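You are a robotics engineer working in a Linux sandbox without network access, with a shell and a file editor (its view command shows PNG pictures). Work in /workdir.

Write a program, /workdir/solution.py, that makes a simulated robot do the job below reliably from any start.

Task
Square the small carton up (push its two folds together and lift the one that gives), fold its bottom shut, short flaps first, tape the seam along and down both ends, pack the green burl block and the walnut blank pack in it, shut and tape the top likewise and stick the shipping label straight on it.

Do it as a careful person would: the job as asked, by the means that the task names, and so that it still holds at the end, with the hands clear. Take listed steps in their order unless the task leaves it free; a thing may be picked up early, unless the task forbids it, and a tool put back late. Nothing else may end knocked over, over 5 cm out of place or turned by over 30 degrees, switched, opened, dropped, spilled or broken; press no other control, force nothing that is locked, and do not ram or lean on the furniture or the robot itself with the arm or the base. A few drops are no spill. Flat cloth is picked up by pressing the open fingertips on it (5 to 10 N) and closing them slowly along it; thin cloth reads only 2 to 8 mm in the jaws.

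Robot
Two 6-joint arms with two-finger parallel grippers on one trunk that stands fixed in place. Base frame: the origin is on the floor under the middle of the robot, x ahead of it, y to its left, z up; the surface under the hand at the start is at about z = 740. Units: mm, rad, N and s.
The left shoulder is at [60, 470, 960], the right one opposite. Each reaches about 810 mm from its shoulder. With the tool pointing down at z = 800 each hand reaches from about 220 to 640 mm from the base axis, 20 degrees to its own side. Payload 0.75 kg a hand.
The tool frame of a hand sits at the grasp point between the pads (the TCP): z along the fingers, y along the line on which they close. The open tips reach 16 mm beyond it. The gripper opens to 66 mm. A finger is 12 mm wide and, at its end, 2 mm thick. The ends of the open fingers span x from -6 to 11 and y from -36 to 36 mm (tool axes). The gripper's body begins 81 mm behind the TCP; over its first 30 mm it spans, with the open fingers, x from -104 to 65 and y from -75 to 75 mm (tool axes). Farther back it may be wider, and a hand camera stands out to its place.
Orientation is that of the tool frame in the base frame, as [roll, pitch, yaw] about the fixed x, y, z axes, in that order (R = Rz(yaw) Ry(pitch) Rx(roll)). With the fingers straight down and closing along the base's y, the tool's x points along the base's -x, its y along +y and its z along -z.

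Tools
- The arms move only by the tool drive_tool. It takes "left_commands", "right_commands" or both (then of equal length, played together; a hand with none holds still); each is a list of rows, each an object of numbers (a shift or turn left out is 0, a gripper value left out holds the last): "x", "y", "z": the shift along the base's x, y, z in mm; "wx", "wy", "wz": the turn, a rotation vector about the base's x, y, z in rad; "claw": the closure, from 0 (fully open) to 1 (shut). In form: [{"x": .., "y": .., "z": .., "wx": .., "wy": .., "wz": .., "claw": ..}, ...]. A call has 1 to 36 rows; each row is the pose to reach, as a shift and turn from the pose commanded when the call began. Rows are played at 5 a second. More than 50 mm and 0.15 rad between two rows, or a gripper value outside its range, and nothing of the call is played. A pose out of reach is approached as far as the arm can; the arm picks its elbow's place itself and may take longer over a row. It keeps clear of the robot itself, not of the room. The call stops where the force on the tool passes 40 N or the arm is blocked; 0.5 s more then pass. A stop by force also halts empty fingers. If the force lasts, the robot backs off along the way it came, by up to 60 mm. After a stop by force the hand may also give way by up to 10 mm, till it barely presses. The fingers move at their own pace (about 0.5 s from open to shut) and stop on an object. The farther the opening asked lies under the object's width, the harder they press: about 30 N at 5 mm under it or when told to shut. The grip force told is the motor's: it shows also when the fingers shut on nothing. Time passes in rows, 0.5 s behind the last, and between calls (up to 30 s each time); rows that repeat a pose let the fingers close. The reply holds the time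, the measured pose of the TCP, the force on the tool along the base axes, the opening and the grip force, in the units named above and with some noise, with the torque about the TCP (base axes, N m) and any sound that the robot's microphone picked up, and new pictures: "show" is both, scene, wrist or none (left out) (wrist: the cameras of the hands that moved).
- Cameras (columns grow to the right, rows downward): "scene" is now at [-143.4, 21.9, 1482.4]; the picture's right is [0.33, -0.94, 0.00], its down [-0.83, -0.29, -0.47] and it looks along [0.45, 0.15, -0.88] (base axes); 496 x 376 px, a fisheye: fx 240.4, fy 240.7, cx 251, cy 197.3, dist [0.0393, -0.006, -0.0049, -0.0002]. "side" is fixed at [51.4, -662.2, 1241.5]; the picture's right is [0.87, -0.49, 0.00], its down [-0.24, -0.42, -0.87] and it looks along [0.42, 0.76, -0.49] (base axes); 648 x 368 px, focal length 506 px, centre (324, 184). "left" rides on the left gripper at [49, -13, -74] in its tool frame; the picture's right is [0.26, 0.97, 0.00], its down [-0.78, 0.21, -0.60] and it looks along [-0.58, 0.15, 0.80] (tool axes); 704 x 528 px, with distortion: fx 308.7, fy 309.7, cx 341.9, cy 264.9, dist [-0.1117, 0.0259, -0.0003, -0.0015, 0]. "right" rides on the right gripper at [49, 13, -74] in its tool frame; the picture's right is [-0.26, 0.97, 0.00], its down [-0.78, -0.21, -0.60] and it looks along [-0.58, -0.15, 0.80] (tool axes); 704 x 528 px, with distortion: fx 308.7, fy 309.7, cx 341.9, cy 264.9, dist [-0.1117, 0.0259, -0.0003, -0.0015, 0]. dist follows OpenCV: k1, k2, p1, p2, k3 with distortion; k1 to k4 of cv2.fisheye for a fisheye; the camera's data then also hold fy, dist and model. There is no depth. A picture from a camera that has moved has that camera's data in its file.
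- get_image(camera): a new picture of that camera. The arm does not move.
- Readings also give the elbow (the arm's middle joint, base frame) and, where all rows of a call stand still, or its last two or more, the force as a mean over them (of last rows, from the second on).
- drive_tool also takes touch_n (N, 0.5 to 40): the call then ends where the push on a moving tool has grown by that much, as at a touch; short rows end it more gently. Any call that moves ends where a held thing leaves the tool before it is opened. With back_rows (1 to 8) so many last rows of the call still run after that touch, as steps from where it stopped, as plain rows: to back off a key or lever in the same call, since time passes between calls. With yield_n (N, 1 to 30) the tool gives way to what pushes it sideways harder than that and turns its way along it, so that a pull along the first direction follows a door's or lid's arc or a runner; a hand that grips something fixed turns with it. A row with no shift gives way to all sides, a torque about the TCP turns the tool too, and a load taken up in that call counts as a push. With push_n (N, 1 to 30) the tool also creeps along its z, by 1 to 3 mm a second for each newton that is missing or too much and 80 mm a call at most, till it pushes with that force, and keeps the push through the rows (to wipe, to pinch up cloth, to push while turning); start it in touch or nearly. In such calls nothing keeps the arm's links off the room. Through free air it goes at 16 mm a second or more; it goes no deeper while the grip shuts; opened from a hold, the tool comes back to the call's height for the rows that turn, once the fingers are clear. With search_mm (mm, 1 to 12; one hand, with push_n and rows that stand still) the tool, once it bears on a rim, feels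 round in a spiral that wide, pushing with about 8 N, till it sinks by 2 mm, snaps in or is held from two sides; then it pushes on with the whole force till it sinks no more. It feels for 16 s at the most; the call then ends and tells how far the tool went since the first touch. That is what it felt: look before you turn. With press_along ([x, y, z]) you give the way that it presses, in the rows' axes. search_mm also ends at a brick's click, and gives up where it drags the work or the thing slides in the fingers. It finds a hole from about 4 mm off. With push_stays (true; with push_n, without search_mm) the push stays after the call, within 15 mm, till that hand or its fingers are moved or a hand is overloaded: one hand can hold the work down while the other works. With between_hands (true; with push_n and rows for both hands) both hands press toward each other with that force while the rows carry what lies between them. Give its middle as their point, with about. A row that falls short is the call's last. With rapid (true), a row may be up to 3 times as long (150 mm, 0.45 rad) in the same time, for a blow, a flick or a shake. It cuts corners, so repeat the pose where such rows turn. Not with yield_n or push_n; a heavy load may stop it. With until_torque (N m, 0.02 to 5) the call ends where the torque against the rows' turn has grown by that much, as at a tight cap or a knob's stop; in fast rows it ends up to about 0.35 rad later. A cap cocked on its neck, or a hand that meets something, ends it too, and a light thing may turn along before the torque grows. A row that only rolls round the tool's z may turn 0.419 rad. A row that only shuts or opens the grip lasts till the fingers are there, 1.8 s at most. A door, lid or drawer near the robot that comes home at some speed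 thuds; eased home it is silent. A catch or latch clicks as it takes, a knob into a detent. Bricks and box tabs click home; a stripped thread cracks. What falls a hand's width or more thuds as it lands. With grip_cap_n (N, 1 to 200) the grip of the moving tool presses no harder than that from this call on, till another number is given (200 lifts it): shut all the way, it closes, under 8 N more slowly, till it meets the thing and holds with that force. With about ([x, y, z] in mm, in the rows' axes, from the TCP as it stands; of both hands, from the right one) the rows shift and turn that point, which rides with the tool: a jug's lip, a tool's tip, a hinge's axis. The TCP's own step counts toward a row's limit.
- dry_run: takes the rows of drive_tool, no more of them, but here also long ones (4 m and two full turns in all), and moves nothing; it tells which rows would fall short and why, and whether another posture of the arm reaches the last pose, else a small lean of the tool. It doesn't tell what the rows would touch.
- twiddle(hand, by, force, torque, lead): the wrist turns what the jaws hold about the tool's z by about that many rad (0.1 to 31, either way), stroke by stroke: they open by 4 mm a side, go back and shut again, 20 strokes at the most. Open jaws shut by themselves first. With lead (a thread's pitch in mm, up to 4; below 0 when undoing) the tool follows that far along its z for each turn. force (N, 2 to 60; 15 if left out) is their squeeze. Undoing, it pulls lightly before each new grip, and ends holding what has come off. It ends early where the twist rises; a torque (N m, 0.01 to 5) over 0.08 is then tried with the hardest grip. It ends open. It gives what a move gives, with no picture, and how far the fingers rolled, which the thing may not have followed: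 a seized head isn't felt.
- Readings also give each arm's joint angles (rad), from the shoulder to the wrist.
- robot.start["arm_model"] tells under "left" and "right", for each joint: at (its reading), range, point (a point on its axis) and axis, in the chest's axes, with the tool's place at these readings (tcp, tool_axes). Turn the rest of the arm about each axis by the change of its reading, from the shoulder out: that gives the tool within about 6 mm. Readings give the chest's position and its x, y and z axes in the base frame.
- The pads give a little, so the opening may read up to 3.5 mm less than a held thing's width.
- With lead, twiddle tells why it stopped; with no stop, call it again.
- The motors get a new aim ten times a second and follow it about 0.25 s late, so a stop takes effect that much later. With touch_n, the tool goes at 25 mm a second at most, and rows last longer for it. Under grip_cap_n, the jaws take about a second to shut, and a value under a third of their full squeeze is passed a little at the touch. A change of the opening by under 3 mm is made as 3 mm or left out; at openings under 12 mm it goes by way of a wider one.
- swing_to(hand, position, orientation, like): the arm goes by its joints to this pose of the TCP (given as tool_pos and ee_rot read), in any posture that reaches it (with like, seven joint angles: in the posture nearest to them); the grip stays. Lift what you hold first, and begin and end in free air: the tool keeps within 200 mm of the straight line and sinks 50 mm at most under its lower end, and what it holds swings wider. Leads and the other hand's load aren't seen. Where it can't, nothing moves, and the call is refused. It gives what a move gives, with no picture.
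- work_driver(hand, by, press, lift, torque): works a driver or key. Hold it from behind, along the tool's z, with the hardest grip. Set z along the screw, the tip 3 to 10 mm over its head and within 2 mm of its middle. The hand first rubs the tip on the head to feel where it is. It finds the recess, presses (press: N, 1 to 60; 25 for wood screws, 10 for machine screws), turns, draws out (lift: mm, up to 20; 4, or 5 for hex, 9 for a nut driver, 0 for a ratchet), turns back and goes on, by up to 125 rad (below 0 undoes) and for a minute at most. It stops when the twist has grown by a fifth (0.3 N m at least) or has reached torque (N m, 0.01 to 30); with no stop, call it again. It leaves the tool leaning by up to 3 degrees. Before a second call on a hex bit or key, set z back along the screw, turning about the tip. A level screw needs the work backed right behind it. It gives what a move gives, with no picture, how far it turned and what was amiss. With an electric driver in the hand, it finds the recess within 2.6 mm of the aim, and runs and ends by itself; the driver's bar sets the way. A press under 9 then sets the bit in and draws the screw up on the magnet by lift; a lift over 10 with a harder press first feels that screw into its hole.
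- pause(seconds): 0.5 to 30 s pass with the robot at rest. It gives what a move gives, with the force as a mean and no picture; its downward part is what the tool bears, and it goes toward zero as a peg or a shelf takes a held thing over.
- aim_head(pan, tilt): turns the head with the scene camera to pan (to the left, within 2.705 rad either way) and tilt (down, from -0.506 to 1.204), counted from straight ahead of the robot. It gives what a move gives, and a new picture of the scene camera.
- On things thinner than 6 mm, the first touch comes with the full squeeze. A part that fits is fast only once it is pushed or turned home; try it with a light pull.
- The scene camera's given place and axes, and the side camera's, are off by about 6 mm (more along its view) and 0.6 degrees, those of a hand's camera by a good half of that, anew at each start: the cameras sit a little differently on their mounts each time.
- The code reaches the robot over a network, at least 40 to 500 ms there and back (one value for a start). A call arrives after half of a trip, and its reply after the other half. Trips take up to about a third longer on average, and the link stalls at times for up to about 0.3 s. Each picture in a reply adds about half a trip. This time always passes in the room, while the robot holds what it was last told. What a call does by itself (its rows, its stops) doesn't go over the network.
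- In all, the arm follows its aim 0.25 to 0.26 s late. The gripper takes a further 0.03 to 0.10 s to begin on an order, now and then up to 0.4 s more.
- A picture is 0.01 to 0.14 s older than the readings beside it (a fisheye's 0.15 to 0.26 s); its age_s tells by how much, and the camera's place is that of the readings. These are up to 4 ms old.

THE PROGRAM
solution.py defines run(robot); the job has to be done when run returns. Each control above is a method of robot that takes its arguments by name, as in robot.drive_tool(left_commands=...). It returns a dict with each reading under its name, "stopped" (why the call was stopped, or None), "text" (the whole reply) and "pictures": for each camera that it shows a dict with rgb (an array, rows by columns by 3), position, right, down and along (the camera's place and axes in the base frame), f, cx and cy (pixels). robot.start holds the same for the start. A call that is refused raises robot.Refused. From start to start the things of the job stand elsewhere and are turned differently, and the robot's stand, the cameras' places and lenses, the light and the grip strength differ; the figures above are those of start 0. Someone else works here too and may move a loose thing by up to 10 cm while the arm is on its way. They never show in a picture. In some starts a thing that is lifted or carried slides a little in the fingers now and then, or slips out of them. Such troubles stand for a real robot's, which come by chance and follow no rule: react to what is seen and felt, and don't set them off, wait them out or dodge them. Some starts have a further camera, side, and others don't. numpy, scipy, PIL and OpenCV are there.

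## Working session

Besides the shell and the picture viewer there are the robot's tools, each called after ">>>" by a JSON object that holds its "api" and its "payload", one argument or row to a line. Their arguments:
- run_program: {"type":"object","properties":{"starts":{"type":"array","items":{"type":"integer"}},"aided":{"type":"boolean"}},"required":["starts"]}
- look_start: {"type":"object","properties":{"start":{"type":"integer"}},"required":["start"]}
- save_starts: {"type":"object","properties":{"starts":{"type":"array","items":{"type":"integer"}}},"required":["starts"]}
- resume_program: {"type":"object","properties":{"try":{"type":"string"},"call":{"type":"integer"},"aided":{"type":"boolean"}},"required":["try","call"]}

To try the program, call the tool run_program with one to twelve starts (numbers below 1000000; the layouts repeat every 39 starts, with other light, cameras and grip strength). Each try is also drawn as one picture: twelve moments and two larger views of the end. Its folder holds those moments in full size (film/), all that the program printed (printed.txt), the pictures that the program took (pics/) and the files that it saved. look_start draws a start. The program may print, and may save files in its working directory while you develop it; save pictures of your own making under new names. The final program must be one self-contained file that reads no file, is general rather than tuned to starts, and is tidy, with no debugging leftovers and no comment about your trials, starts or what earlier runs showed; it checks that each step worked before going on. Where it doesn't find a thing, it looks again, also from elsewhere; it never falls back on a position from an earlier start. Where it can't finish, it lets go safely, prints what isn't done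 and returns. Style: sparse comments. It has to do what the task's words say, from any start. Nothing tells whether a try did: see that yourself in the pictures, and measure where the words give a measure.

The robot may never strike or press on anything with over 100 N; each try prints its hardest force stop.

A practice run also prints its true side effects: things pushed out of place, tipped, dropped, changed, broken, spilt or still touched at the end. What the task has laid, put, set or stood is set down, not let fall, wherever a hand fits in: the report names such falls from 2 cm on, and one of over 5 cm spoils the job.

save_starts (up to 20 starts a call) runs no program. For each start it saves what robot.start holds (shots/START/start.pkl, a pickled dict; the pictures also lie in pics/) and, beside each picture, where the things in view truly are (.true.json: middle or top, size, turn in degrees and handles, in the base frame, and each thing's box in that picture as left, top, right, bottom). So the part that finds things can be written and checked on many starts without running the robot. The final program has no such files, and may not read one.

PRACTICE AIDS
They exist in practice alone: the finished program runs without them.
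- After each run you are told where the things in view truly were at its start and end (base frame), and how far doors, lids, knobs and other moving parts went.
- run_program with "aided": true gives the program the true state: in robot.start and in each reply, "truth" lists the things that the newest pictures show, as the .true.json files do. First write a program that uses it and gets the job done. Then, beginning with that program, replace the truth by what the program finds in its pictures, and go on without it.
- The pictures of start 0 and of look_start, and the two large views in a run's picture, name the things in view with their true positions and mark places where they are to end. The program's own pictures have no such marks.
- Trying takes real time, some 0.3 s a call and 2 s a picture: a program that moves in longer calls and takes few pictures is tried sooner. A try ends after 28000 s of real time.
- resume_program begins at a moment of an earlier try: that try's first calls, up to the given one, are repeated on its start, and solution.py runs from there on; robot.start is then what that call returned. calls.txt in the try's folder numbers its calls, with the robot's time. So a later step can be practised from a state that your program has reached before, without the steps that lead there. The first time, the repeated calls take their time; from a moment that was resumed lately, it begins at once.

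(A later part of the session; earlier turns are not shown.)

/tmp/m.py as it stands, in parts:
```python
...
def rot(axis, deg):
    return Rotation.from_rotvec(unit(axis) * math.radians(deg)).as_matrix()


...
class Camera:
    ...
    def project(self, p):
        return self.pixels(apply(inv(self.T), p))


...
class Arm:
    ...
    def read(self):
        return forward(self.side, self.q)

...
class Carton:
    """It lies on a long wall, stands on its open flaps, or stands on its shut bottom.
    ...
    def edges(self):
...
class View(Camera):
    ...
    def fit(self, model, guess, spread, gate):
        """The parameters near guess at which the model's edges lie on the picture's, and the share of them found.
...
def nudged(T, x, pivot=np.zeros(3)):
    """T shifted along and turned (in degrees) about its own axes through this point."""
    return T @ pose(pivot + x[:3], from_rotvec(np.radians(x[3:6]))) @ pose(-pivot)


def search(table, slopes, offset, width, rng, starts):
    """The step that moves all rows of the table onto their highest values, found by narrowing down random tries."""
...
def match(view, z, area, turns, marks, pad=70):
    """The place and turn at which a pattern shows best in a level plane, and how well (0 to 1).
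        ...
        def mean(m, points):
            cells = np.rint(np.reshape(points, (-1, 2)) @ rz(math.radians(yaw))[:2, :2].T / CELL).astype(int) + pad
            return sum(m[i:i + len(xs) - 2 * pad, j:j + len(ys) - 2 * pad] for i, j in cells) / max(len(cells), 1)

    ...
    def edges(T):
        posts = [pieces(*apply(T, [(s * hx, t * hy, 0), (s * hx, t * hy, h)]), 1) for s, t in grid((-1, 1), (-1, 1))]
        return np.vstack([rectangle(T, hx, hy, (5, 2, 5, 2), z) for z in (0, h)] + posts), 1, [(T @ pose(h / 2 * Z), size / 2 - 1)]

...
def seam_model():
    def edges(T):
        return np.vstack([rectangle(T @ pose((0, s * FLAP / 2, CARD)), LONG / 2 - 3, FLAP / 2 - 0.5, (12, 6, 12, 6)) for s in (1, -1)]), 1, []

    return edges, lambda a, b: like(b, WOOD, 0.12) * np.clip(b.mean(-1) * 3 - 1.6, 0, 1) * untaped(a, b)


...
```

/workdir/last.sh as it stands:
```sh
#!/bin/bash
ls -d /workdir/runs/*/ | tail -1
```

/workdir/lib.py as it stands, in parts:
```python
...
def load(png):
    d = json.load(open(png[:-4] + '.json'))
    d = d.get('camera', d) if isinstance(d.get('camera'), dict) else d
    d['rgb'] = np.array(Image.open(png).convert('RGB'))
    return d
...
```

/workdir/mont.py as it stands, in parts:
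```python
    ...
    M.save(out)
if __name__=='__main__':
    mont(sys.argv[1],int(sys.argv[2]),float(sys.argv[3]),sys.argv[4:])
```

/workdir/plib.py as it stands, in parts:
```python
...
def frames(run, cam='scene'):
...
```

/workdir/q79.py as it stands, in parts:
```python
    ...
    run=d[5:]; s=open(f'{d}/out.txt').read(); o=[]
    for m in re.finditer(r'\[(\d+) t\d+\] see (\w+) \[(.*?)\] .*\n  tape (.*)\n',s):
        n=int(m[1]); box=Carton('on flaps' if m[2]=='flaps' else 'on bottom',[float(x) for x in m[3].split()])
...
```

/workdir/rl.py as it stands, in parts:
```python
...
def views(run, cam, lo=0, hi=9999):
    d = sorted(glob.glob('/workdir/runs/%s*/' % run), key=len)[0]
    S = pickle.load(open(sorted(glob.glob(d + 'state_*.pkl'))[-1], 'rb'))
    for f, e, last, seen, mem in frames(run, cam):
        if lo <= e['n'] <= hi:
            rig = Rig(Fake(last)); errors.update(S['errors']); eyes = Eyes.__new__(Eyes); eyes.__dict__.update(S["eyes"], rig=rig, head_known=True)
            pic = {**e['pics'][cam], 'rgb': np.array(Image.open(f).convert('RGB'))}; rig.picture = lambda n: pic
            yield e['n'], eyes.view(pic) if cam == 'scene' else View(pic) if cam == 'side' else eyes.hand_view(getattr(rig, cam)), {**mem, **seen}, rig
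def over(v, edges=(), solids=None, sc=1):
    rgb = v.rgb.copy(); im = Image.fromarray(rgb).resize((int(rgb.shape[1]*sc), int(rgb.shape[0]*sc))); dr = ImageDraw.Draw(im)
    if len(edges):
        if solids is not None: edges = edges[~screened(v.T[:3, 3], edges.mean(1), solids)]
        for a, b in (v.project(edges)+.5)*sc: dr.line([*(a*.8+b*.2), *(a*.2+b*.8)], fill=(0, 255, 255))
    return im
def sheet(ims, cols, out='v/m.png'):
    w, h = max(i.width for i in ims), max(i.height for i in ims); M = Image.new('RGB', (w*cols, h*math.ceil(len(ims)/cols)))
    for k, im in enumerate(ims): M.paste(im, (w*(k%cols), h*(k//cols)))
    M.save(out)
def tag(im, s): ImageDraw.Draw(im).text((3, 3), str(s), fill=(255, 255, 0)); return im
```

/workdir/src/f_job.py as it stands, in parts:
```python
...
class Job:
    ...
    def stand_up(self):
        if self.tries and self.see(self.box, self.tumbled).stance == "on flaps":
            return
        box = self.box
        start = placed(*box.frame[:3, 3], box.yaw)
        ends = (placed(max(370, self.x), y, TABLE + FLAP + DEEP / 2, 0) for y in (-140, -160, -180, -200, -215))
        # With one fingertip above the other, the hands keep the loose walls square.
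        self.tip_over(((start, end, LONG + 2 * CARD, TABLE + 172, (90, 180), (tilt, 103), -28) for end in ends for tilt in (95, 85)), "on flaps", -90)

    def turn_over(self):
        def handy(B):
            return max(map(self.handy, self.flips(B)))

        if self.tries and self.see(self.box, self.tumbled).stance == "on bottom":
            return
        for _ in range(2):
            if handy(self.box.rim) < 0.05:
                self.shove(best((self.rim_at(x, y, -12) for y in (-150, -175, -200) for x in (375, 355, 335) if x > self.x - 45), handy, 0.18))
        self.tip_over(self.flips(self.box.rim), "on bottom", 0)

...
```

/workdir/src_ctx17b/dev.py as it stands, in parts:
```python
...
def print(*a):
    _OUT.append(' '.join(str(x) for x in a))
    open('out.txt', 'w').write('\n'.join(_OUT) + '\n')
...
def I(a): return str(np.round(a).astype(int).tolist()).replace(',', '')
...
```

View /workdir/v/m.png

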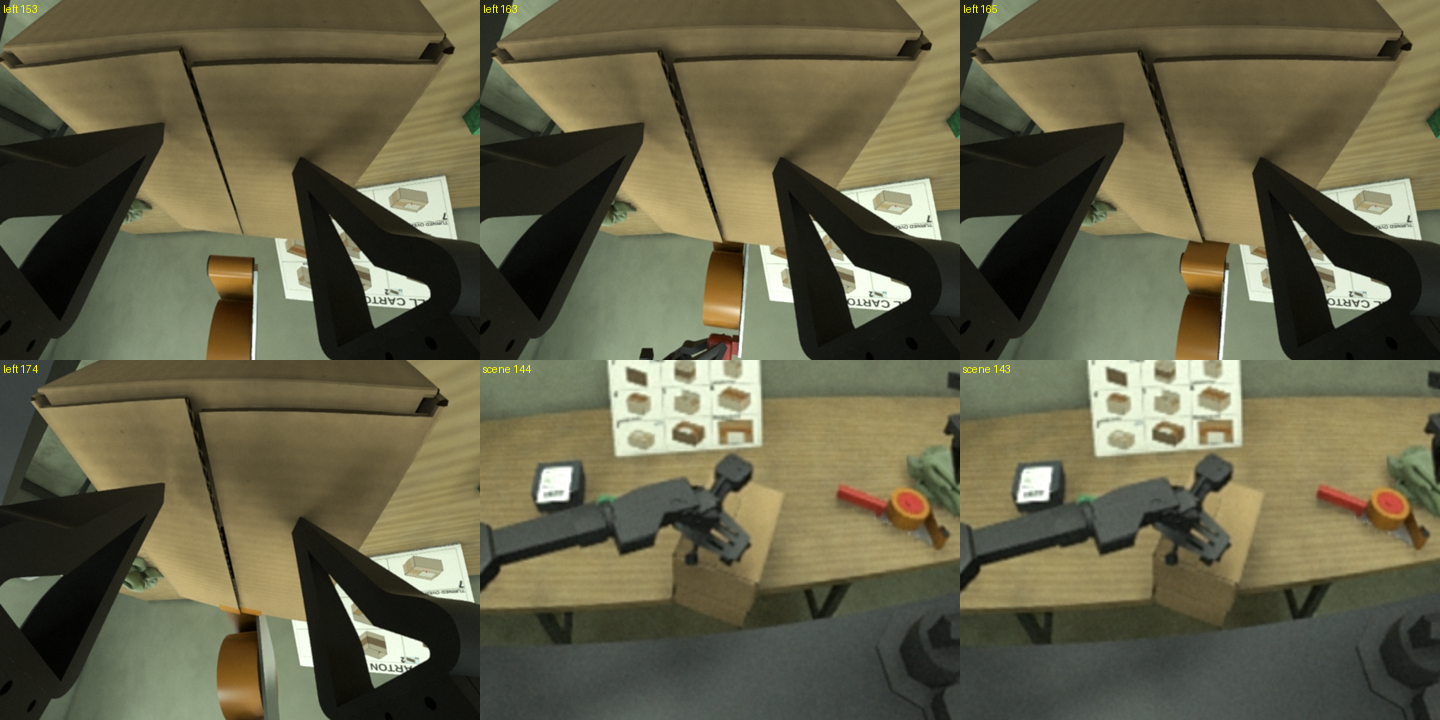

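```bash
cd /workdir && cat > q81.py <<'E'
from rl import *
import sys
# q81.py RUN step : seam fits in the left hand's views while taping
def cases(run):
    d = glob.glob('/workdir/runs/%s*/' % run)[0]; out=[]; box=None; n=0
    for l in open(d+'out.txt'):
        m=re.match(r'\[(\d+) t\d+\] see (flaps|ottom) \[([^\]]*)\]',l)
        if m: box=Carton('on flaps' if m[2]=='flaps' else 'on bottom',[float(a) for a in m[3].split()])
        m=re.match(r'\[(\d+) t',l)
        if m: n=int(m[1])
        if 'close' in l: out.append((n,box,l.strip()))
    return out
def frames_of(run):
    C=cases(run)
    V={n:(v,rig) for n,v,_,rig in views(run,'left',C[0][0])}
    for n,box,l in C:
        k=min(k for k in V if k>n); yield k,V[k][0],box,l
if __name__=='__main__':
    ims=[]
    for a in sys.argv[1:]:
        run,idx=a.split(':'); F=list(frames_of(run))
        for i in map(int,idx.split(',')):
            k,v,box,l=F[i]; edges,gate=seam_model(); B=box.rim
            x,found=v.fit(lambda x: edges(nudged(B,x,-56*X)),np.zeros(6),(7,3.5,3,1,.7,.8),gate)
            im=over(v,edges(nudged(B,x,-56*X))[0],sc=1.5); dr=ImageDraw.Draw(im)
            for p in (v.project(edges(B)[0].mean(1))+.5)*1.5: dr.ellipse([*(p-1),*(p+1)],fill=(255,0,0))
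            ims.append(tag(im,'%s %d %s %.2f'%(run[-4:],k,I(x),found)))
    sheet(ims,3)
E
python3 q81.py 096_start1019:0,1 096_start1023:1 095_start1052:4,0 096_start1053:4
```

```text
(no output)
```

View /workdir/v/m.png

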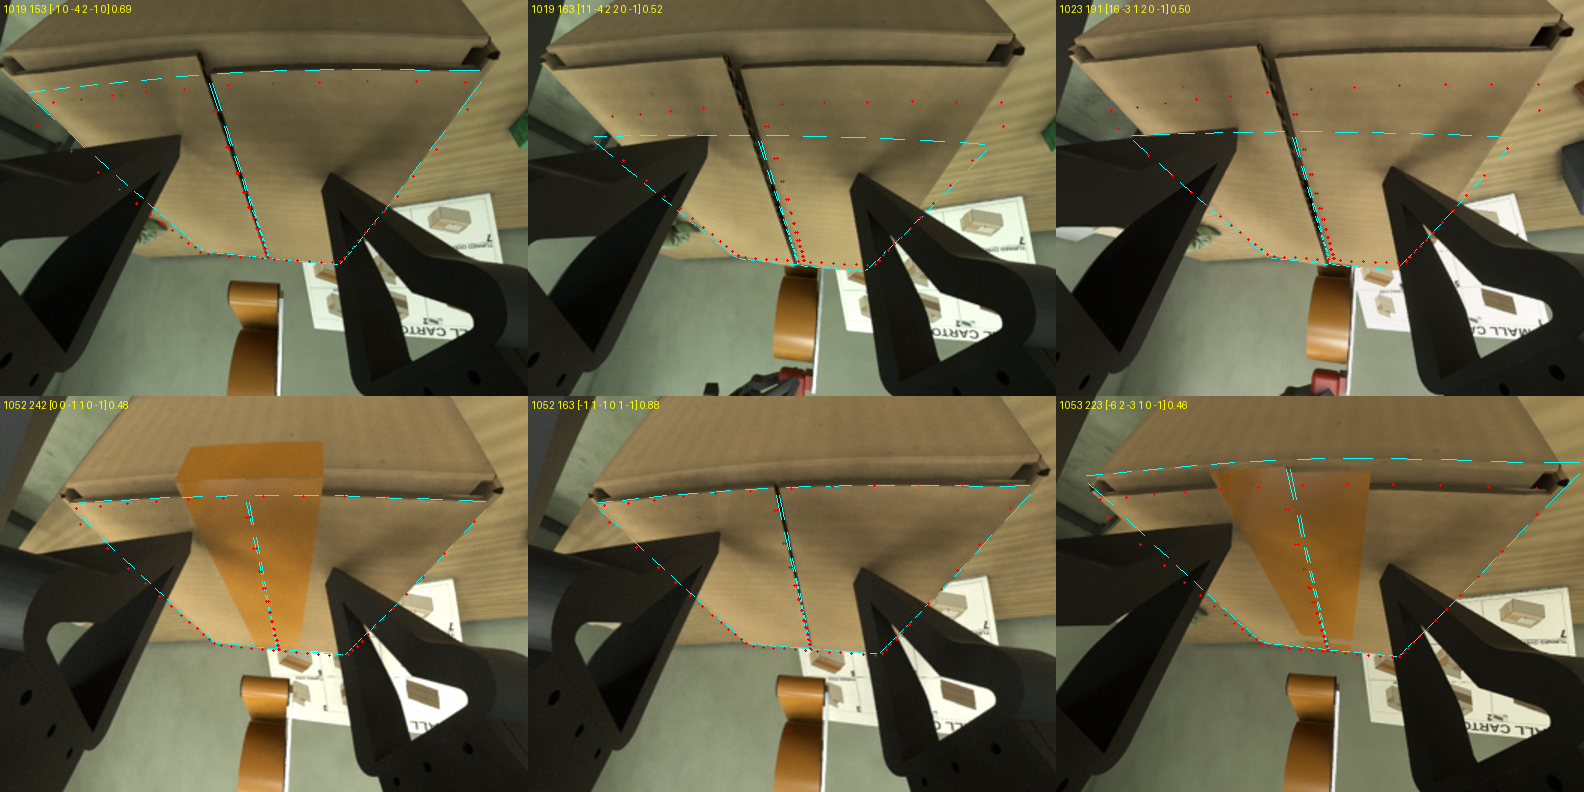

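```bash
cd /workdir && for d in runs/09[56]*; do echo -n "${d##*start}: "; awk '/^== 5/{p=1} /^== 6/{p=0} p' $d/out.txt | awk '/ on top:/{n++; q=1; next} q&&n==1{print} /near wall/{q=0}' | grep -v close | sed -E 's/slack//; s/ F / /; s/\[[0-9]+ t[0-9]+\]//; s/: \? g[0-9]+ e\[[^]]*\] F\[[^]]*\]//; s/  */ /g' | tr '\n' ' ' | sed -E 's/(half M\[[^]]*\]).*(near end)/\1 \2/' | cut -c1-330; echo; done | sed -n '1p;4p;8p;12p;13p;20p;24p'; for s in 095_start1052 096_start1053; do awk '/^== 5/{p=1} /^== 6/{p=0} p' runs/$s/out.txt | awk '/ on top:/{n++; q=1} q&&n==1{print} /FAILED/{q=0}' | cut -c1-120; done
```

```text
1014:  sight [10 -3 10]  -1.0+4.0 [2 0 3]  3.0+-0.1 [2 1 5]  half M[6 62 3] near end M[16 47 1]  -1.0+7.3 [-5 4 -4]  6.3+4.4 [-6 6 -4]  10.7+2.3 [-8 6 -4]  13.0+1.9 [-7 6 -5]  14.8+1.4 [-8 5 -4]  seated M[41 90 -3]  near wall M[41 93 -6] 



1027:  sight [10 -2 10]  -1.0+4.4 [-2 -1 0]  3.4+0.1 [1 0 6]  half M[5 59 7] near end M[23 36 0]  -1.0+2.7 [-6 5 -4]  1.7+1.3 [-5 6 -4]  seated M[36 79 -6]  near wall M[32 82 -6] 


[183 t427] on top: ? g22 e[-6 10 -3] F[3 0 6] M[12 55 4]
   close [-0.6  1.2 -0.8  0.3  0.4 -0.5] 0.62
   sight [9 -2 5]
     slack -1.0+10.4 F [3 2 0]
     slack 7.0+2.5 F [1 0 5]
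     slack 9.5+-0.2 F [1 0 7]
[188 t434] half: ? g22 e[-7 11 -2] F[1 0 7] M[19 65 12]
     slack -6.0+4.1 F [-3 4 20]
     slack -1.9+0.3 F [-2 4 23]
     slack -1.0+1.8 F [2 2 3]
     slack 0.8+-0.2 F [2 2 6]
[195 t450] near end: ? g22 e[-7 10 -1] F[2 2 6] M[27 57 6]
     slack -1.0+-1.9 F [-5 5 -4]
     slack -2.9+0.1 F [-2 0 -6]
[200 t465] seated: ? g22 e[4 7 -7] F[-2 0 -6] M[38 68 7]
[201 t468] near wall: ? g22 e[4 7 -3] F[-3 2 -4] M[22 57 -6]
  [202] heard: snap
[214 t501] see flaps [349 -119 -27 88 1 91 90 89 90] 0.70 true ?
  tape seam 1.00 near 0.25
  FAILED: the tape doesn't cover the seam and both ends
[162 t327] on top: ? g22 e[6 -5 2] F[4 -1 7] M[-15 2 2]
   close [-4.4 -5.4 -2.5  0.5  0.4 -0.8] 0.59
   sight [10 -6 9]
     slack -1.0+1.6 F [2 1 6]
     slack 0.6+-1.1 F [2 1 0]
[166 t332] half: ? g22 e[1 -2 0] F[2 1 0] M[16 51 5]
     slack -6.0+6.6 F [-4 5 18]
     slack 0.6+0.3 F [-4 6 20]
     slack -1.0+0.0 F [2 2 0]
[172 t346] near end: ? g22 e[1 -2 0] F[2 2 0] M[11 29 4]
     slack -1.0+5.9 F [-7 5 -1]
     slack 4.9+17.1 F [-2 2 -1]
     slack 12.9+25.4 F [-1 2 -2]
     slack 20.9+25.8 F [-1 2 -2]
     slack 28.9+25.8 F [-1 3 -2]
     slack 36.9+26.0 F [0 3 -2]
[181 t363] seated: ? g22 e[19 -6 9] F[0 3 -2] M[-12 -13 -2]
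[182 t366] near wall: ? g23 e[19 -2 25] F[-2 1 9] M[-62 -160 -9]
[195 t396] see flaps [349 -120 -25 89 1 90 90 89 90] 0.73 true ?
  tape seam 0.90 near 0.00
  FAILED: the tape doesn't cover the seam and both ends
```

```bash
cd /workdir && cat > q82.py <<'E'
import glob,re,sys
# q82.py RUN..: one line per tape pass
for r in sys.argv[1:]:
  for d in sorted(glob.glob('runs/%s*'%r)):
    t=open(d+'/out.txt').read()
    for p in t.split(' hover:')[1:]:
        if 'near wall' not in p: continue
        step=re.findall(r'== (\d+)',t[:t.index(p)])[-1]
        segs=re.split(r'\] (pressed|edge|on top|half|near end|seated|near wall):',p)
        o='%s/%s '%(d[-4:],step)
        for i in range(1,len(segs)-1,2):
            name=segs[i]; before=segs[i-1]; line=segs[i+1].split('\n')[0]
            sl=re.findall(r'slack (-?[\d.]+)\+(-?[\d.]+)',before); M=re.search(r'M\[(.*?)\]',line)[1].split(); s=re.findall(r'sight (.*)',before)
            if name in('pressed','edge'): continue
            o+='| %s%s %s M%3.0f '%(name[:2] if name!='near wall' else 'nw', (s[-1] if s else ''), 'd%3.0f(%d)'%(float(sl[-1][0]),len(sl)) if sl else '', float(M[0])*.5+float(M[1])*.87)
        o+=' '.join(re.findall(r'tape (?:seam|far) ([\d.]+(?: near [\d.]+)?)',p.split('== ')[0])[:2])
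        print(o)
E
python3 q82.py 095 096
```

```text
1014/5 | on[106 1 13] d 25(5) M 53 | ha[10 -3 10] d  3(2) M 57 | ne d -1(3) M 49 | se d 15(5) M 99 | nw  M101 1.00 near 1.00 1.00
1014/9 | on[104 1 12] d 25(5) M 54 | ha[10 -1 10] d  4(2) M 62 | ne d -1(3) M 56 | se d 12(4) M103 | nw  M108 1.00 near 1.00 1.00
1015/5 | on[110 -2 12] d 23(4) M 47 | ha[9 -7 9] d  5(2) M 59 | ne d -1(3) M 54 | se d 12(5) M100 | nw  M 95 1.00 near 1.00 1.00
1015/9 | on[106 3 12] d 23(4) M 62 | ha[9 0 8] d  5(2) M 66 | ne d -1(3) M 62 | se d 14(5) M103 | nw  M103 1.00 near 1.00 0.92
1016/5 | on[101 4 13] d 20(4) M 37 | ha[10 -7 10] d  4(2) M 47 | ne d -1(3) M 39 | se d 17(4) M105 | nw  M110 1.00 near 1.00 1.00
1016/9 | on[115 -4 10] d 29(5) M 50 | ha[7 6 -3] d 15(3) M 53 | ne d  2(4) M 24 | se d  3(2) M 68 | nw  M 62 1.00 near 1.00 1.00
1017/5 | on[106 6 12] d 23(4) M 15 | ha[10 -7 10] d  4(2) M 54 | ne d -1(3) M 42 | se d  6(3) M 93 | nw  M 93 1.00 near 1.00 1.00
1017/9 | on[105 -4 12] d 26(5) M 57 | ha[10 -1 10] d  2(2) M 47 | ne d -1(3) M 65 | se d  8(3) M 92 | nw  M 94 1.00 near 1.00 0.92
1021/5 | on[103 -5 9] d 25(5) M 52 | ha[9 -4 7] d  7(2) M 51 | ne d -1(3) M 58 | se d 10(3) M106 | nw  M102 1.00 near 1.00 1.00
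1021/9 | on[105 -3 12] d 14(3) M 51 | ha[9 -8 8] d  6(2) M 47 | ne d -1(3) M 57 | se d 22(5) M114 | nw  M108 1.00 near 1.00 1.00
1024/5 | on[108 7 13] d 26(5) M 47 | ha[10 -8 11] d  2(2) M 53 | ne d -1(3) M 50 | se d 14(5) M 93 | nw  M 85 1.00 near 0.92 1.00
1024/9 | on[107 -4 12] d 23(4) M 46 | ha[10 -4 11] d  3(2) M 57 | ne d  1(4) M 47 | se d -1(1) M 85 | nw  M 90 1.00 near 1.00 1.00
1027/5 | on[111 -4 11] d 27(5) M 53 | ha[10 -2 10] d  3(2) M 54 | ne d -1(3) M 43 | se d  2(2) M 87 | nw  M 87 1.00 near 1.00 1.00
1027/9 | on[108 3 13] d 26(5) M 65 | ha[10 -2 10] d  3(2) M 65 | ne d -1(3) M 59 | se d 12(5) M101 | nw  M102 1.00 near 1.00 1.00
1036/5 | on[105 0 12] d 26(5) M 18 | ha[10 -3 9] d  5(2) M 45 | ne d  1(4) M 49 | se d  6(3) M107 | nw  M100 1.00 near 1.00 1.00
1036/9 | on[106 -5 11] d 28(5) M 53 | ha[10 -1 11] d  3(2) M 54 | ne d  1(4) M 52 | se d 14(5) M104 | nw  M100 1.00 near 1.00 1.00
1038/5 | on[108 3 12] d 22(4) M 40 | ha[10 -4 9] d  4(2) M 50 | ne d -1(3) M 49 | se d 14(5) M103 | nw  M102 1.00 near 1.00 1.00
1038/9 | on[112 2 11] d 26(5) M 60 | ha[8 5 -2] d 15(3) M 66 | ne d  1(4) M 46 | se d  6(3) M104 | nw  M103 1.00 near 1.00 1.00
1044/5 | on[95 2 25] d 10(3) M 50 | ha[9 -1 7] d  7(2) M 59 | ne d -1(3) M 49 | se d 13(3) M 93 | nw  M 98 1.00 near 1.00 1.00
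1044/9 | on[96 -1 15] d 19(4) M 55 | ha[9 -2 4] d 11(3) M 56 | ne d -1(3) M 58 | se d 11(3) M103 | nw  M106 1.00 near 1.00 1.00
1051/5 | on[107 -1 12] d 21(4) M 42 | ha[9 -6 9] d  5(2) M 43 | ne d -1(3) M 47 | se d 10(4) M102 | nw  M 95 1.00 near 1.00 1.00
1051/9 | on[106 -6 12] d 21(4) M 39 | ha[8 4 0] d 13(3) M 51 | ne d -1(3) M 48 | se d  9(4) M101 | nw  M104 1.00 near 1.00 1.00
1052/5 | on[117 5 9] d 31(5) M 54 | ha[9 -2 5] d 10(3) M 66 | ne d  1(4) M 63 | se d -3(2) M 78 | nw  M 61 1.00 near 0.25 1.00 near 0.25
1052/5 | on[105 4 11] d 33(6) M -2 | ha[9 -8 8] d  3(2) M 66 | ne d -1(3) M 51 | se d -1(1) M107 | nw  M 98 1.00 near 1.00 1.00
1052/9 | on[104 -7 -9] d 39(6) M 25 | ha[10 -2 12] d  7(2) M 45 | ne d  2(4) M 49 | se d  4(3) M 95 | nw  M 94 1.00 near 1.00 1.00
1018/5 | on[104 -5 12] d 25(5) M 25 | ha[10 -9 10] d  4(2) M 49 | ne d  1(4) M 50 | se d  8(3) M102 | nw  M 93 1.00 near 1.00 1.00
1018/9 | on[95 -4 14] d 22(5) M 64 | ha[7 1 -5] d 15(3) M 57 | ne d  2(4) M 30 | se d  5(2) M110 | nw  M103 1.00 near 1.00 1.00
1019/5 | on[107 -3 16] d 39(6) M-49 | haNone d 39(6) M-147 | ne d  7(4) M-235 | se d 39(6) M 27 | nw  M-66 0.02 near 0.00 0.02 near 0.00
1019/5 | on[107 13 12] d 28(5) M 53 | ha[9 -7 8] d  5(2) M 57 | ne d  2(4) M 48 | se d -1(1) M 89 | nw  M 89 1.00 near 1.00 1.00
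1019/9 | on[111 3 10] d 30(5) M 61 | ha[8 7 -2] d 15(3) M 73 | ne d  2(4) M 24 | se d  3(2) M 97 | nw  M 90 1.00 near 1.00 1.00
1020/5 | on[110 -4 10] d 26(5) M 50 | ha[9 -3 9] d  6(2) M 58 | ne d  1(4) M 44 | se d  5(2) M 88 | nw  M 77 1.00 near 1.00 1.00
1020/9 | on[110 1 11] d 27(5) M 47 | ha[9 -4 9] d  5(2) M 46 | ne d  0(4) M 34 | se d  8(3) M 95 | nw  M 92 1.00 near 1.00 1.00
1022/5 | on[111 -3 11] d 23(4) M 46 | ha[10 -8 11] d  4(2) M 42 | ne d -1(3) M 48 | se d  8(3) M 87 | nw  M 85 1.00 near 1.00 1.00
1023/5 | on[111 -4 15] d 20(4) M 58 | ha[10 -8 10] d  7(2) M 44 | ne d -3(4) M-137 | se d 19(5) M 95 | nw  M 94 0.79 near 1.00 0.81 near 1.00
1023/9 | on[100 -4 13] d 28(5) M 62 | ha[10 -10 10] d  4(2) M 62 | ne d  0(4) M 39 | se d  8(4) M 96 | nw  M104 1.00 near 1.00 1.00
1025/5 | on[100 -1 14] d 19(4) M 41 | ha[10 -3 11] d  3(2) M 46 | ne d  1(4) M 46 | se d -1(1) M 89 | nw  M 87 1.00 near 1.00 1.00
1025/9 | on[100 2 14] d 21(4) M 63 | haNone d  1(2) M 61 | ne d  1(4) M 56 | se d  2(2) M 94 | nw  M 82 1.00 near 1.00 1.00
1026/5 | on[106 -4 12] d 23(4) M 47 | ha[10 -4 11] d  3(2) M 44 | ne d  1(4) M 57 | se d  7(3) M 98 | nw  M 96 1.00 near 1.00 1.00
1026/9 | on[109 -5 10] d 28(5) M 57 | ha[10 3 10] d  3(2) M 40 | ne d -1(3) M 50 | se d  9(3) M102 | nw  M 96 1.00 near 1.00 1.00
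1028/5 | on[95 1 15] d 19(4) M 49 | ha[9 2 5] d 12(3) M 57 | ne d  2(4) M 59 | se d  7(2) M 89 | nw  M 92 1.00 near 1.00 1.00
1028/9 | on[95 4 14] d 22(5) M 58 | ha[8 3 3] d 10(3) M 52 | ne d  1(4) M 45 | se d  6(2) M106 | nw  M 96 1.00 near 1.00 1.00
1029/5 | on[106 6 12] d 33(6) M 50 | ha[9 -10 5] d  7(2) M 57 | ne d  2(4) M 38 | se d  8(4) M102 | nw  M 89 1.00 near 1.00 1.00
1029/9 | on[111 -4 10] d 28(5) M 46 | ha[9 -1 7] d  6(2) M 58 | ne d -1(3) M 56 | se d  4(2) M 93 | nw  M 89 1.00 near 1.00 1.00
1030/5 | on[107 -1 12] d 26(5) M 48 | ha[10 -2 11] d  2(2) M 49 | ne d -1(3) M 52 | se d  6(3) M 94 | nw  M 88 1.00 near 1.00 1.00
1030/9 | on[113 2 12] d 28(5) M 53 | ha[9 -6 9] d  4(2) M 60 | ne d -1(3) M 57 | se d 14(4) M103 | nw  M102 1.00 near 1.00 1.00
1037/5 | on[100 0 12] d 28(5) M 54 | ha[9 -7 9] d  5(2) M 54 | ne d  1(4) M 54 | se d 10(4) M101 | nw  M100 1.00 near 1.00 1.00
1037/9 | on[101 -4 13] d 22(4) M 58 | ha[9 1 6] d  7(2) M 52 | ne d  1(4) M 56 | se d  7(3) M101 | nw  M 95 1.00 near 1.00 1.00
1053/5 | on[108 4 13] d 27(5) M -6 | ha[10 -6 9] d  1(2) M 52 | ne d -1(3) M 31 | se d 37(6) M-17 | nw  M-170 0.90 near 0.00 0.90 near 0.00
1053/5 | on[106 3 11] d 28(5) M 41 | ha[9 -1 8] d  6(2) M 50 | ne d  1(4) M 47 | se d  4(3) M 88 | nw  M 89 1.00 near 1.00 1.00
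1053/9 | on[102 2 13] d 23(4) M 56 | ha[10 1 10] d  3(2) M 47 | ne d  1(4) M 29 | se d  5(3) M 94 | nw  M 84 1.00 near 1.00 1.00
```

```bash
cd /workdir && cat > q83.py <<'E'
from plib import *
import sys
# left fingertip displacement along the seam during each tape pass
for r in sys.argv[1:]:
  for d in sorted(glob.glob('runs/%s*'%r)):
    t=open(d+'/out.txt').read(); log={e['n']:e for e in pickle.load(open(d+'/log.pkl','rb'))}
    o=None
    for l in t.split('\n'):
        m=re.match(r'\[(\d+) t\d+\] see (flaps|ottom) \[([^\]]*)\]',l)
        if m: st=[float(a) for a in m[3].split()]; kind=m[2]
        m=re.match(r' +load [-\d.]+ at ([-\d.]+)',l)
        if m: wall=138-float(m[1])
        m=re.match(r'\[(\d+) t\d+\] (hover|pressed|edge|on top|half|near wall):.*M\[(.*)\]',l)
        if m:
            n=int(m[1]); p=rot(Z,-st[2])@np.array(log[n]['reply']['left_tool_pos']); M=[float(a) for a in m[3].split()]
            if m[2]=='hover': p0=p; o='%s %s %s'%(d[-4:],kind,I(st[:3]))
            elif m[2]=='near wall': print(o)
            else: o+=' | %s%s'%(I((p-p0)), ' wall %.0f'%wall if m[2]=='pressed' else ' M%.0f'%(M[0]*.5+M[1]*.87) if m[2]=='on top' else '')
E
python3 q83.py 095 096 | sort -k2,2 -s | awk '/flaps/ || NR%3==0'; python3 - <<'E'
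import pickle
L=pickle.load(open('/workdir/layouts.pkl','rb')); print(type(L), list(L)[:3] if isinstance(L,dict) else L[0])
E
cat /tmp/all.txt | cut -c1-200 | head -5
```

```text
1014 flaps [348 -124 -27] | [0 0 0] wall 118 | [0 0 0] | [0 0 0] M53 | [0 0 0]
1015 flaps [352 -119 -28] | [0 0 0] wall 123 | [0 0 0] | [0 0 0] M47 | [0 0 0]
1016 flaps [348 -119 -28] | [0 0 0] wall 113 | [0 0 0] | [0 0 0] M37 | [0 0 0]
1017 flaps [349 -123 -28] | [0 0 0] wall 119 | [0 0 0] | [0 0 0] M15 | [0 0 0]
1021 flaps [349 -116 -29] | [0 0 0] wall 116 | [0 0 0] | [0 0 0] M52 | [0 0 0]
1024 flaps [347 -124 -26] | [0 0 0] wall 120 | [0 0 0] | [0 0 0] M47 | [0 0 0]
1027 flaps [353 -118 -28] | [0 0 0] wall 123 | [0 0 0] | [0 0 0] M53 | [0 0 0]
1036 flaps [354 -119 -29] | [0 0 0] wall 117 | [0 0 0] | [0 0 0] M18 | [0 0 0]
1038 flaps [352 -120 -27] | [0 0 0] wall 120 | [0 0 0] | [0 0 0] M40 | [0 0 0]
1044 flaps [348 -118 -28] | [0 0 0] wall 105 | [0 0 0] | [0 0 0] M50 | [0 0 0]
1051 flaps [353 -121 -27] | [-1 0 0] wall 119 | [-1 0 0] | [0 1 0] M42 | [0 1 0]
1052 flaps [349 -120 -26] | [0 0 0] wall 130 | [0 0 0] | [0 0 0] M54 | [0 0 0]
1052 flaps [347 -122 -26] | [0 0 0] wall 118 | [0 0 0] | [0 0 0] M-2 | [0 -1 0]
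1018 flaps [348 -114 -28] | [0 0 0] wall 117 | [0 0 0] | [0 0 0] M25 | [0 0 0]
1019 flaps [360 -144 -27] | [-3 -3 0] wall 118 | [-7 -7 0] | [-6 -7 0] M-49 | [-21 -20 -2]
1019 flaps [374 -116 -19] | [0 0 0] wall 120 | [0 0 0] | [0 -1 0] M53 | [0 -1 0]
1020 flaps [344 -117 -28] | [0 0 0] wall 123 | [0 0 0] | [0 0 0] M50 | [0 0 0]
1022 flaps [348 -120 -27] | [0 0 0] wall 124 | [0 0 0] | [0 0 0] M46 | [0 -1 0]
1023 flaps [297 -103 -44] | [0 0 0] wall 123 | [0 0 0] | [0 0 0] M58 | [0 0 0]
1025 flaps [352 -118 -31] | [0 0 0] wall 112 | [-1 -1 0] | [0 -1 0] M41 | [0 -1 0]
1026 flaps [351 -119 -27] | [0 0 0] wall 118 | [0 0 0] | [0 0 0] M47 | [0 0 0]
1028 flaps [355 -118 -25] | [0 0 0] wall 106 | [0 0 0] | [0 0 0] M49 | [0 0 0]
1029 flaps [343 -143 -27] | [-2 -1 0] wall 119 | [-4 -3 -1] | [0 -1 -1] M50 | [0 -1 -2]
1030 flaps [354 -124 -28] | [0 0 0] wall 119 | [0 0 0] | [0 -1 0] M48 | [0 -1 0]
1037 flaps [343 -135 -28] | [-1 -1 0] wall 112 | [-2 -2 0] | [-1 -1 0] M54 | [-1 -2 0]
1053 flaps [352 -122 -26] | [0 0 0] wall 120 | [0 0 0] | [0 0 0] M-6 | [-5 -5 0]
1053 flaps [346 -126 -25] | [0 0 0] wall 118 | [0 0 0] | [0 0 0] M41 | [0 0 0]
1016 ottom [356 -87 -30] | [0 0 0] wall 128 | [0 0 0] | [0 0 0] M50 | [0 0 0]
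1024 ottom [362 -89 -31] | [0 0 0] wall 119 | [0 0 0] | [0 0 0] M46 | [0 0 0]
1038 ottom [360 -87 -34] | [0 0 0] wall 124 | [0 0 0] | [0 0 0] M60 | [0 0 0]
1052 ottom [365 -84 -36] | [0 0 0] wall 121 | [0 0 0] | [0 0 0] M25 | [0 0 0]
1020 ottom [363 -93 -34] | [0 0 0] wall 122 | [0 0 0] | [0 0 0] M47 | [0 0 0]
1026 ottom [363 -87 -33] | [0 0 0] wall 122 | [0 0 0] | [0 0 0] M57 | [0 0 0]
1030 ottom [366 -84 -34] | [0 0 0] wall 125 | [0 0 0] | [0 0 0] M53 | [0 0 0]
<class 'dict'> [0, 1, 2]
0 spots [ 352. -115.  -23.] [365. -85. -33.]
0  drew pack/persist/take/draw_out 23;
1 spots [ 352. -115.  -23.] [365. -85. -33.]
1 P green left stand_up/tumble -1; shove[ 355. -175.] turn_over 0; margin right shut_top/shut/fold_short_flaps/approach/travel 1;
2 spots [ 352. -115.  -23.] [365. -85. -33.]
```

```bash
cd /workdir && cat q78.py; grep -n "def tape_shares" -A16 src/d2_eyes.py; grep -B3 "tape far" runs/095_start1016/out.txt runs/096_start1030/out.txt runs/096_start1023/out.txt| grep see
```

```text
from rl import *
import sys,re
ims=[]
def unwrap(v,rgb,rim,s,sc):
    ys=np.arange(-60,60,1.); zs=np.arange(30,-100,-1.)
    Y_,Z_=np.meshgrid(ys,zs)
    P=np.stack([s*(LONG/2+CARD-np.maximum(Z_,0)),s*Y_,np.minimum(Z_,0)+CARD],-1)
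    px=((v.project(apply(rim,P))+0.25*(sc>1))*sc).astype(np.float32)
    im=cv2.remap(rgb,px,None,cv2.INTER_CUBIC).astype(float); im[30:]*=150/im[40:120,10:110,0].mean()
    im=Image.fromarray(im.clip(0,255).astype(np.uint8)); d=ImageDraw.Draw(im)
    for z in (0,-25,-50,-75): d.line([0,30-z,8,30-z],fill=(0,255,255))
    return im
for d in sorted(glob.glob('runs/%s*'%sys.argv[1])):
    run=d[5:]; s=open(f'{d}/out.txt').read()
    for m in re.finditer(r'\[(\d+) t\d+\] see (\w+) \[(.*?)\] .*\n  tape (.*)\n  tape far',s):
        n=int(m[1]); box=Carton('on flaps' if m[2]=='flaps' else 'on bottom',[float(x) for x in m[3].split()])
        fs={e['n']:f for f,e,*_ in frames(run,'right')}
        for k,v,tr,rig in views(run,'right',n,n+5): ims.append(tag(unwrap(v,np.array(Image.open(fs[k]).convert('RGB')),box.rim,1,2),run[9:]+' far '+m[2]))
        for k,v,tr,rig in views(run,'scene',n,n): ims.append(tag(unwrap(v,v.rgb,box.rim,-1,1),'near'))
sheet(ims,8)
236:def tape_shares(view, box):
237-    """How much of the far end, of the seam and of the near end is seen to be taped."""
238-    ends = [[(s * (LONG / 2 + CARD), y, z) for y in (-8, 0, 8) for z in range(-46, -17, 4)] for s in (1, -1)]
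239-    seam = [(x, y, CARD) for x in range(-100, 101, 10) for y in (-7, 7)]
240-    return [view.shows(apply(box.rim, points), orange) for points in (ends[0], seam, ends[1])]
241-
242-
243-def find_flat(view):
244-    """The frame of the flat carton: under the middle of the wall that lies on the table, y toward the left fold."""
245-    woody = like(view.image, WOOD, 0.15) > 0.5
246-    light = np.where(woody, np.clip(np.log(view.image.mean(2) + 0.01) + 2 * tint(view.image)[..., 0], -0.2, 0.3), 0) * 6
247-    hx, left, right = DEEP / 2 + FLAP, LONG / 2, -LONG / 2 - SHORT
248-    xs, ys, band = np.linspace(-hx + 12, hx - 12, 10), np.linspace(right + 12, left - 12, 14), vec(7, 14, 30)
249-    marks = [(light, grid(part, y - s * band), grid(part, y + s * band)) for y, s in ((left, 1), (right, -1)) for part in np.split(xs, 2)]
250-    marks += [(light, grid(hx - band, ys), grid(hx + band, ys)), (light, grid(2.5 * band - hx, ys), grid(-hx - band, ys))]
251-    guess, score = match(view, TABLE + 7, ((280, 600), (-400, 120)), np.arange(-60, 61, 2.5), marks, 82)
252-    return fit_level(view, flat_model(), guess, TABLE, 0.4, (5, 5, 2)) if score > 0.2 else None
runs/095_start1016/out.txt-[194 t380] see flaps [350 -117 -27 89 0 89 90 88 90] 0.69 true ?
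runs/095_start1016/out.txt-[355 t732] see ottom [358 -88 -30 87 0 89 90 87 90] 0.70 true ?
runs/096_start1030/out.txt-[197 t418] see flaps [357 -122 -28 88 1 90 90 87 90] 0.71 true ?
runs/096_start1030/out.txt-[338 t743] see ottom [368 -86 -33 88 0 91 90 91 90] 0.71 true ?
runs/096_start1023/out.txt-[338 t691] see flaps [300 -106 -41 89 0 122 103 90 89] 0.72 true ?
runs/096_start1023/out.txt-[487 t1035] see ottom [410 -89 -33 91 0 91 90 90 91] 0.74 true ?
```

```bash
cd /workdir && cat > q84.py <<'E'
from rl import *
import sys
# q84.py RUN/cam:n,n ... : pictures by call number from several runs
ims=[]
for a in sys.argv[1:]:
    run,r=a.split('/'); cam,ns=r.split(':'); F={e['n']:f for f,e,*_ in frames(run,cam)}
    for n in map(int,ns.split(',')):
        k=min(F,key=lambda k:abs(k-n)); im=Image.open(F[k]).convert('RGB')
        ims.append(tag((im.crop((130,120,410,330)) if cam=='scene' else im).resize((480,360),Image.BICUBIC),'%s %s %d'%(run[-4:],cam,k)))
sheet(ims,3)
E
python3 q84.py 095_start1016/right:358 095_start1044/right:200 096_start1030/right:341 096_start1023/right:341 096_start1023/scene:338,250
```

```text
(no output)
```

View /workdir/v/m.png

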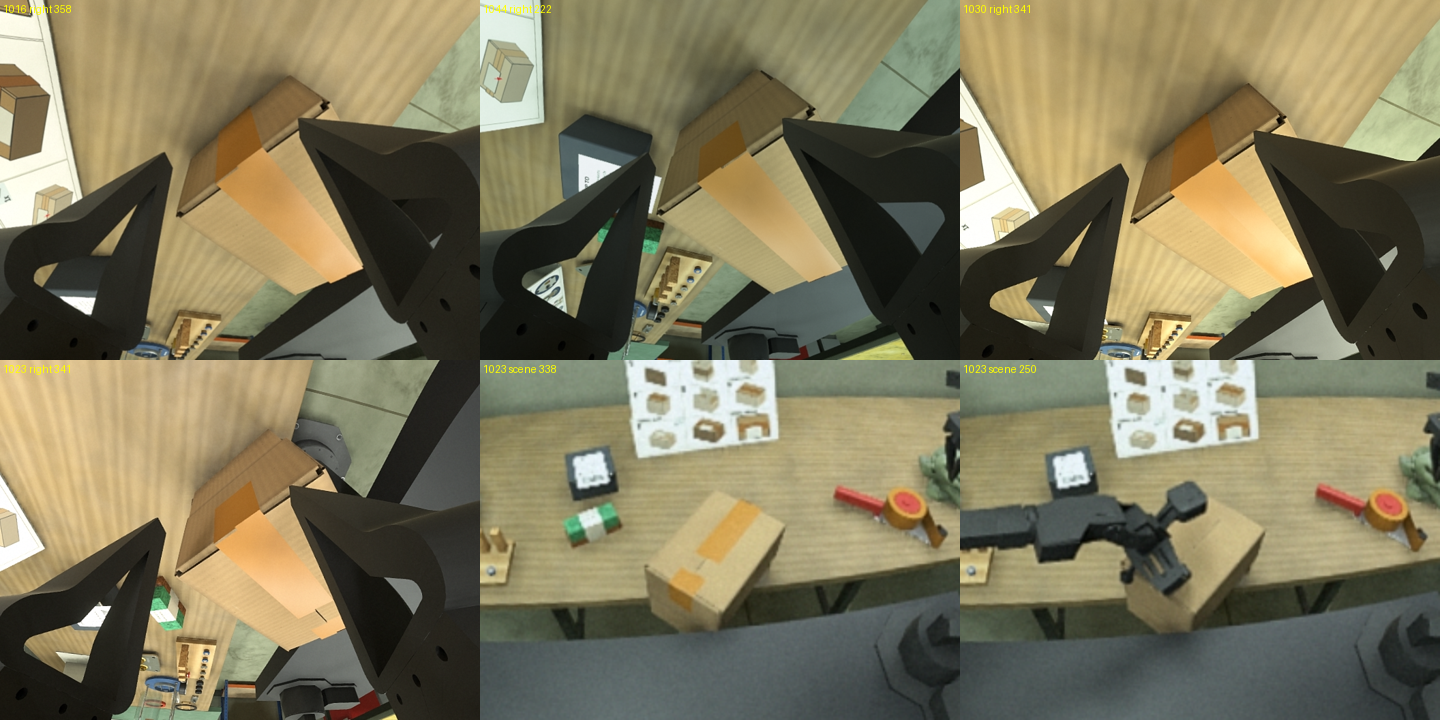

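```bash
cd /workdir && awk '/^== 4/{p=1} /on top/{p=0} p' runs/095_start1052/out.txt | cut -c1-150 | head -30; cat lt.py | head -20; python3 lt.py 152 170 095_start1052 | cut -c1-200
```

```text
== 4 fold the bottom shut: call 124 t=291
[127 t304] flap | L e[2 1 -8] F[2 -2 -1] g50 | R e[3 -1 0] F[0 0 0] g2 
[129 t308] see flaps [352 -114 -23 89 0 -1 -3 -2 3] 0.78 true ?
[132 t313] see flaps [351 -114 -23 89 0 -2 -3 -1 1] 0.80 true ?
[137 t343] short140 | L e[10 -1 11] F[10 -6 13] g34 | R e[-2 5 10] F[-13 0 16] g33 ?
[140 t352] see flaps [347 -114 -23 91 0 -1 85 -4 87] 0.75 true ?
     slack -6.0+2.9 F [2 -4 15] -6.0+5.1 F [4 3 8]
     slack -3.1+0.1 F [0 2 20] -0.9+0.4 F [0 -2 14]
[144 t360] long90 | L e[3 0 0] F[0 2 20] g28 | R e[5 -2 0] F[0 -2 14] g30 ?
[145 t360] see flaps [345 -123 -29 93 0 91 90 89 90] 0.72 true ?
     slack -6.0+1.9 F [-2 7 24]
     slack -4.1+0.3 F [-2 6 26]
== 5 tape the bottom: call 152 t=377
   gun [332 167 18 75 196] 88 0.83 [448 -574] -124
[154 t377] see flaps [349 -120 -26 87 0 92 89 89 90] 0.72 true ?
   gun [331 167 16 76 192] 88 0.83 [448 -574] -123
   gun shows 5215 5030
[162 t399] hover: ? g22 e[0 1 2] F[-4 0 -5] M[1 9 8]
   close [-0.7  1.3 -0.6  0.1  0.6 -0.7] 0.88
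   sight [112 -6 42]
     load 0.0 at 0.0
     load -0.2 at 5.0
     load -0.3 at 10.0
     load 0.4 at 15.0
     load 1.6 at 20.0
     load 4.3 at 15.4
     load 6.3 at 17.8
     load 6.6 at 14.7
     load 6.0 at 10.8
     load 5.1 at 8.4
import pickle,sys,subprocess,numpy as np
d=subprocess.getoutput('./last.sh') if len(sys.argv)<4 else subprocess.getoutput('ls -d runs/%s* | head -1'%sys.argv[3])
names=sys.argv[4:] or ['small carton','small carton left wall']
f=lambda a:str(np.round(a).astype(int).tolist()).replace(',','')
for e in pickle.load(open(d+'/log.pkl','rb')):
    r=e['reply']
    if int(sys.argv[1])<=e['n']<=int(sys.argv[2]) and e['name']!='get_image':
        T={t['name']:t for t in r.get('truth',[])}
        s=' '.join('%s %s'%(f(T[n]['centre']),T[n].get('now') if T[n].get('now') is not None else 'y%s t%s'%(T[n].get('yaw'),T[n].get('tilt'))) for n in names if n in T)
        print(e['n'],e['name'][:3],'L',f(r['left_tool_pos']),f(r['left_contact_force']),'R',f(r['right_tool_pos']),f(r['right_contact_force']),'g%d'%r['right_finger_gap'],s,(r.get('stopped') or '')[11:30])
152 dri L [279 -94 939] [1 2 21] R [240 -489 1116] [0 0 0] g30  
156 dri L [279 -94 939] [0 2 22] R [455 -535 861] [-2 0 0] g66  
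158 dri L [279 -94 939] [-1 2 23] R [456 -536 780] [-2 0 1] g57  
159 dri L [279 -94 939] [1 2 21] R [457 -535 780] [-2 0 2] g22  
160 dri L [279 -94 939] [-1 2 22] R [429 -560 923] [3 0 -5] g21  
161 dri L [279 -94 940] [-1 2 22] R [413 -581 1046] [0 0 -5] g21  
162 dri L [278 -94 940] [0 1 22] R [501 -202 1126] [-4 0 -5] g21  
164 dri L [278 -94 940] [0 2 22] R [534 -214 1016] [3 1 -3] g21  
165 dri L [278 -94 940] [1 1 21] R [530 -213 1017] [4 2 -4] g21  
166 dri L [278 -94 940] [0 2 21] R [525 -211 1018] [4 2 -4] g21  
167 dri L [278 -94 940] [-1 1 22] R [522 -211 1018] [4 1 -5] g21  
168 dri L [278 -94 940] [-1 3 22] R [520 -211 1019] [6 0 -4] g21  
169 dri L [278 -95 940] [-1 4 22] R [518 -210 1023] [0 -2 -5] g21  
170 dri L [278 -95 940] [0 2 24] R [514 -205 1020] [8 -2 -3] g22  
```

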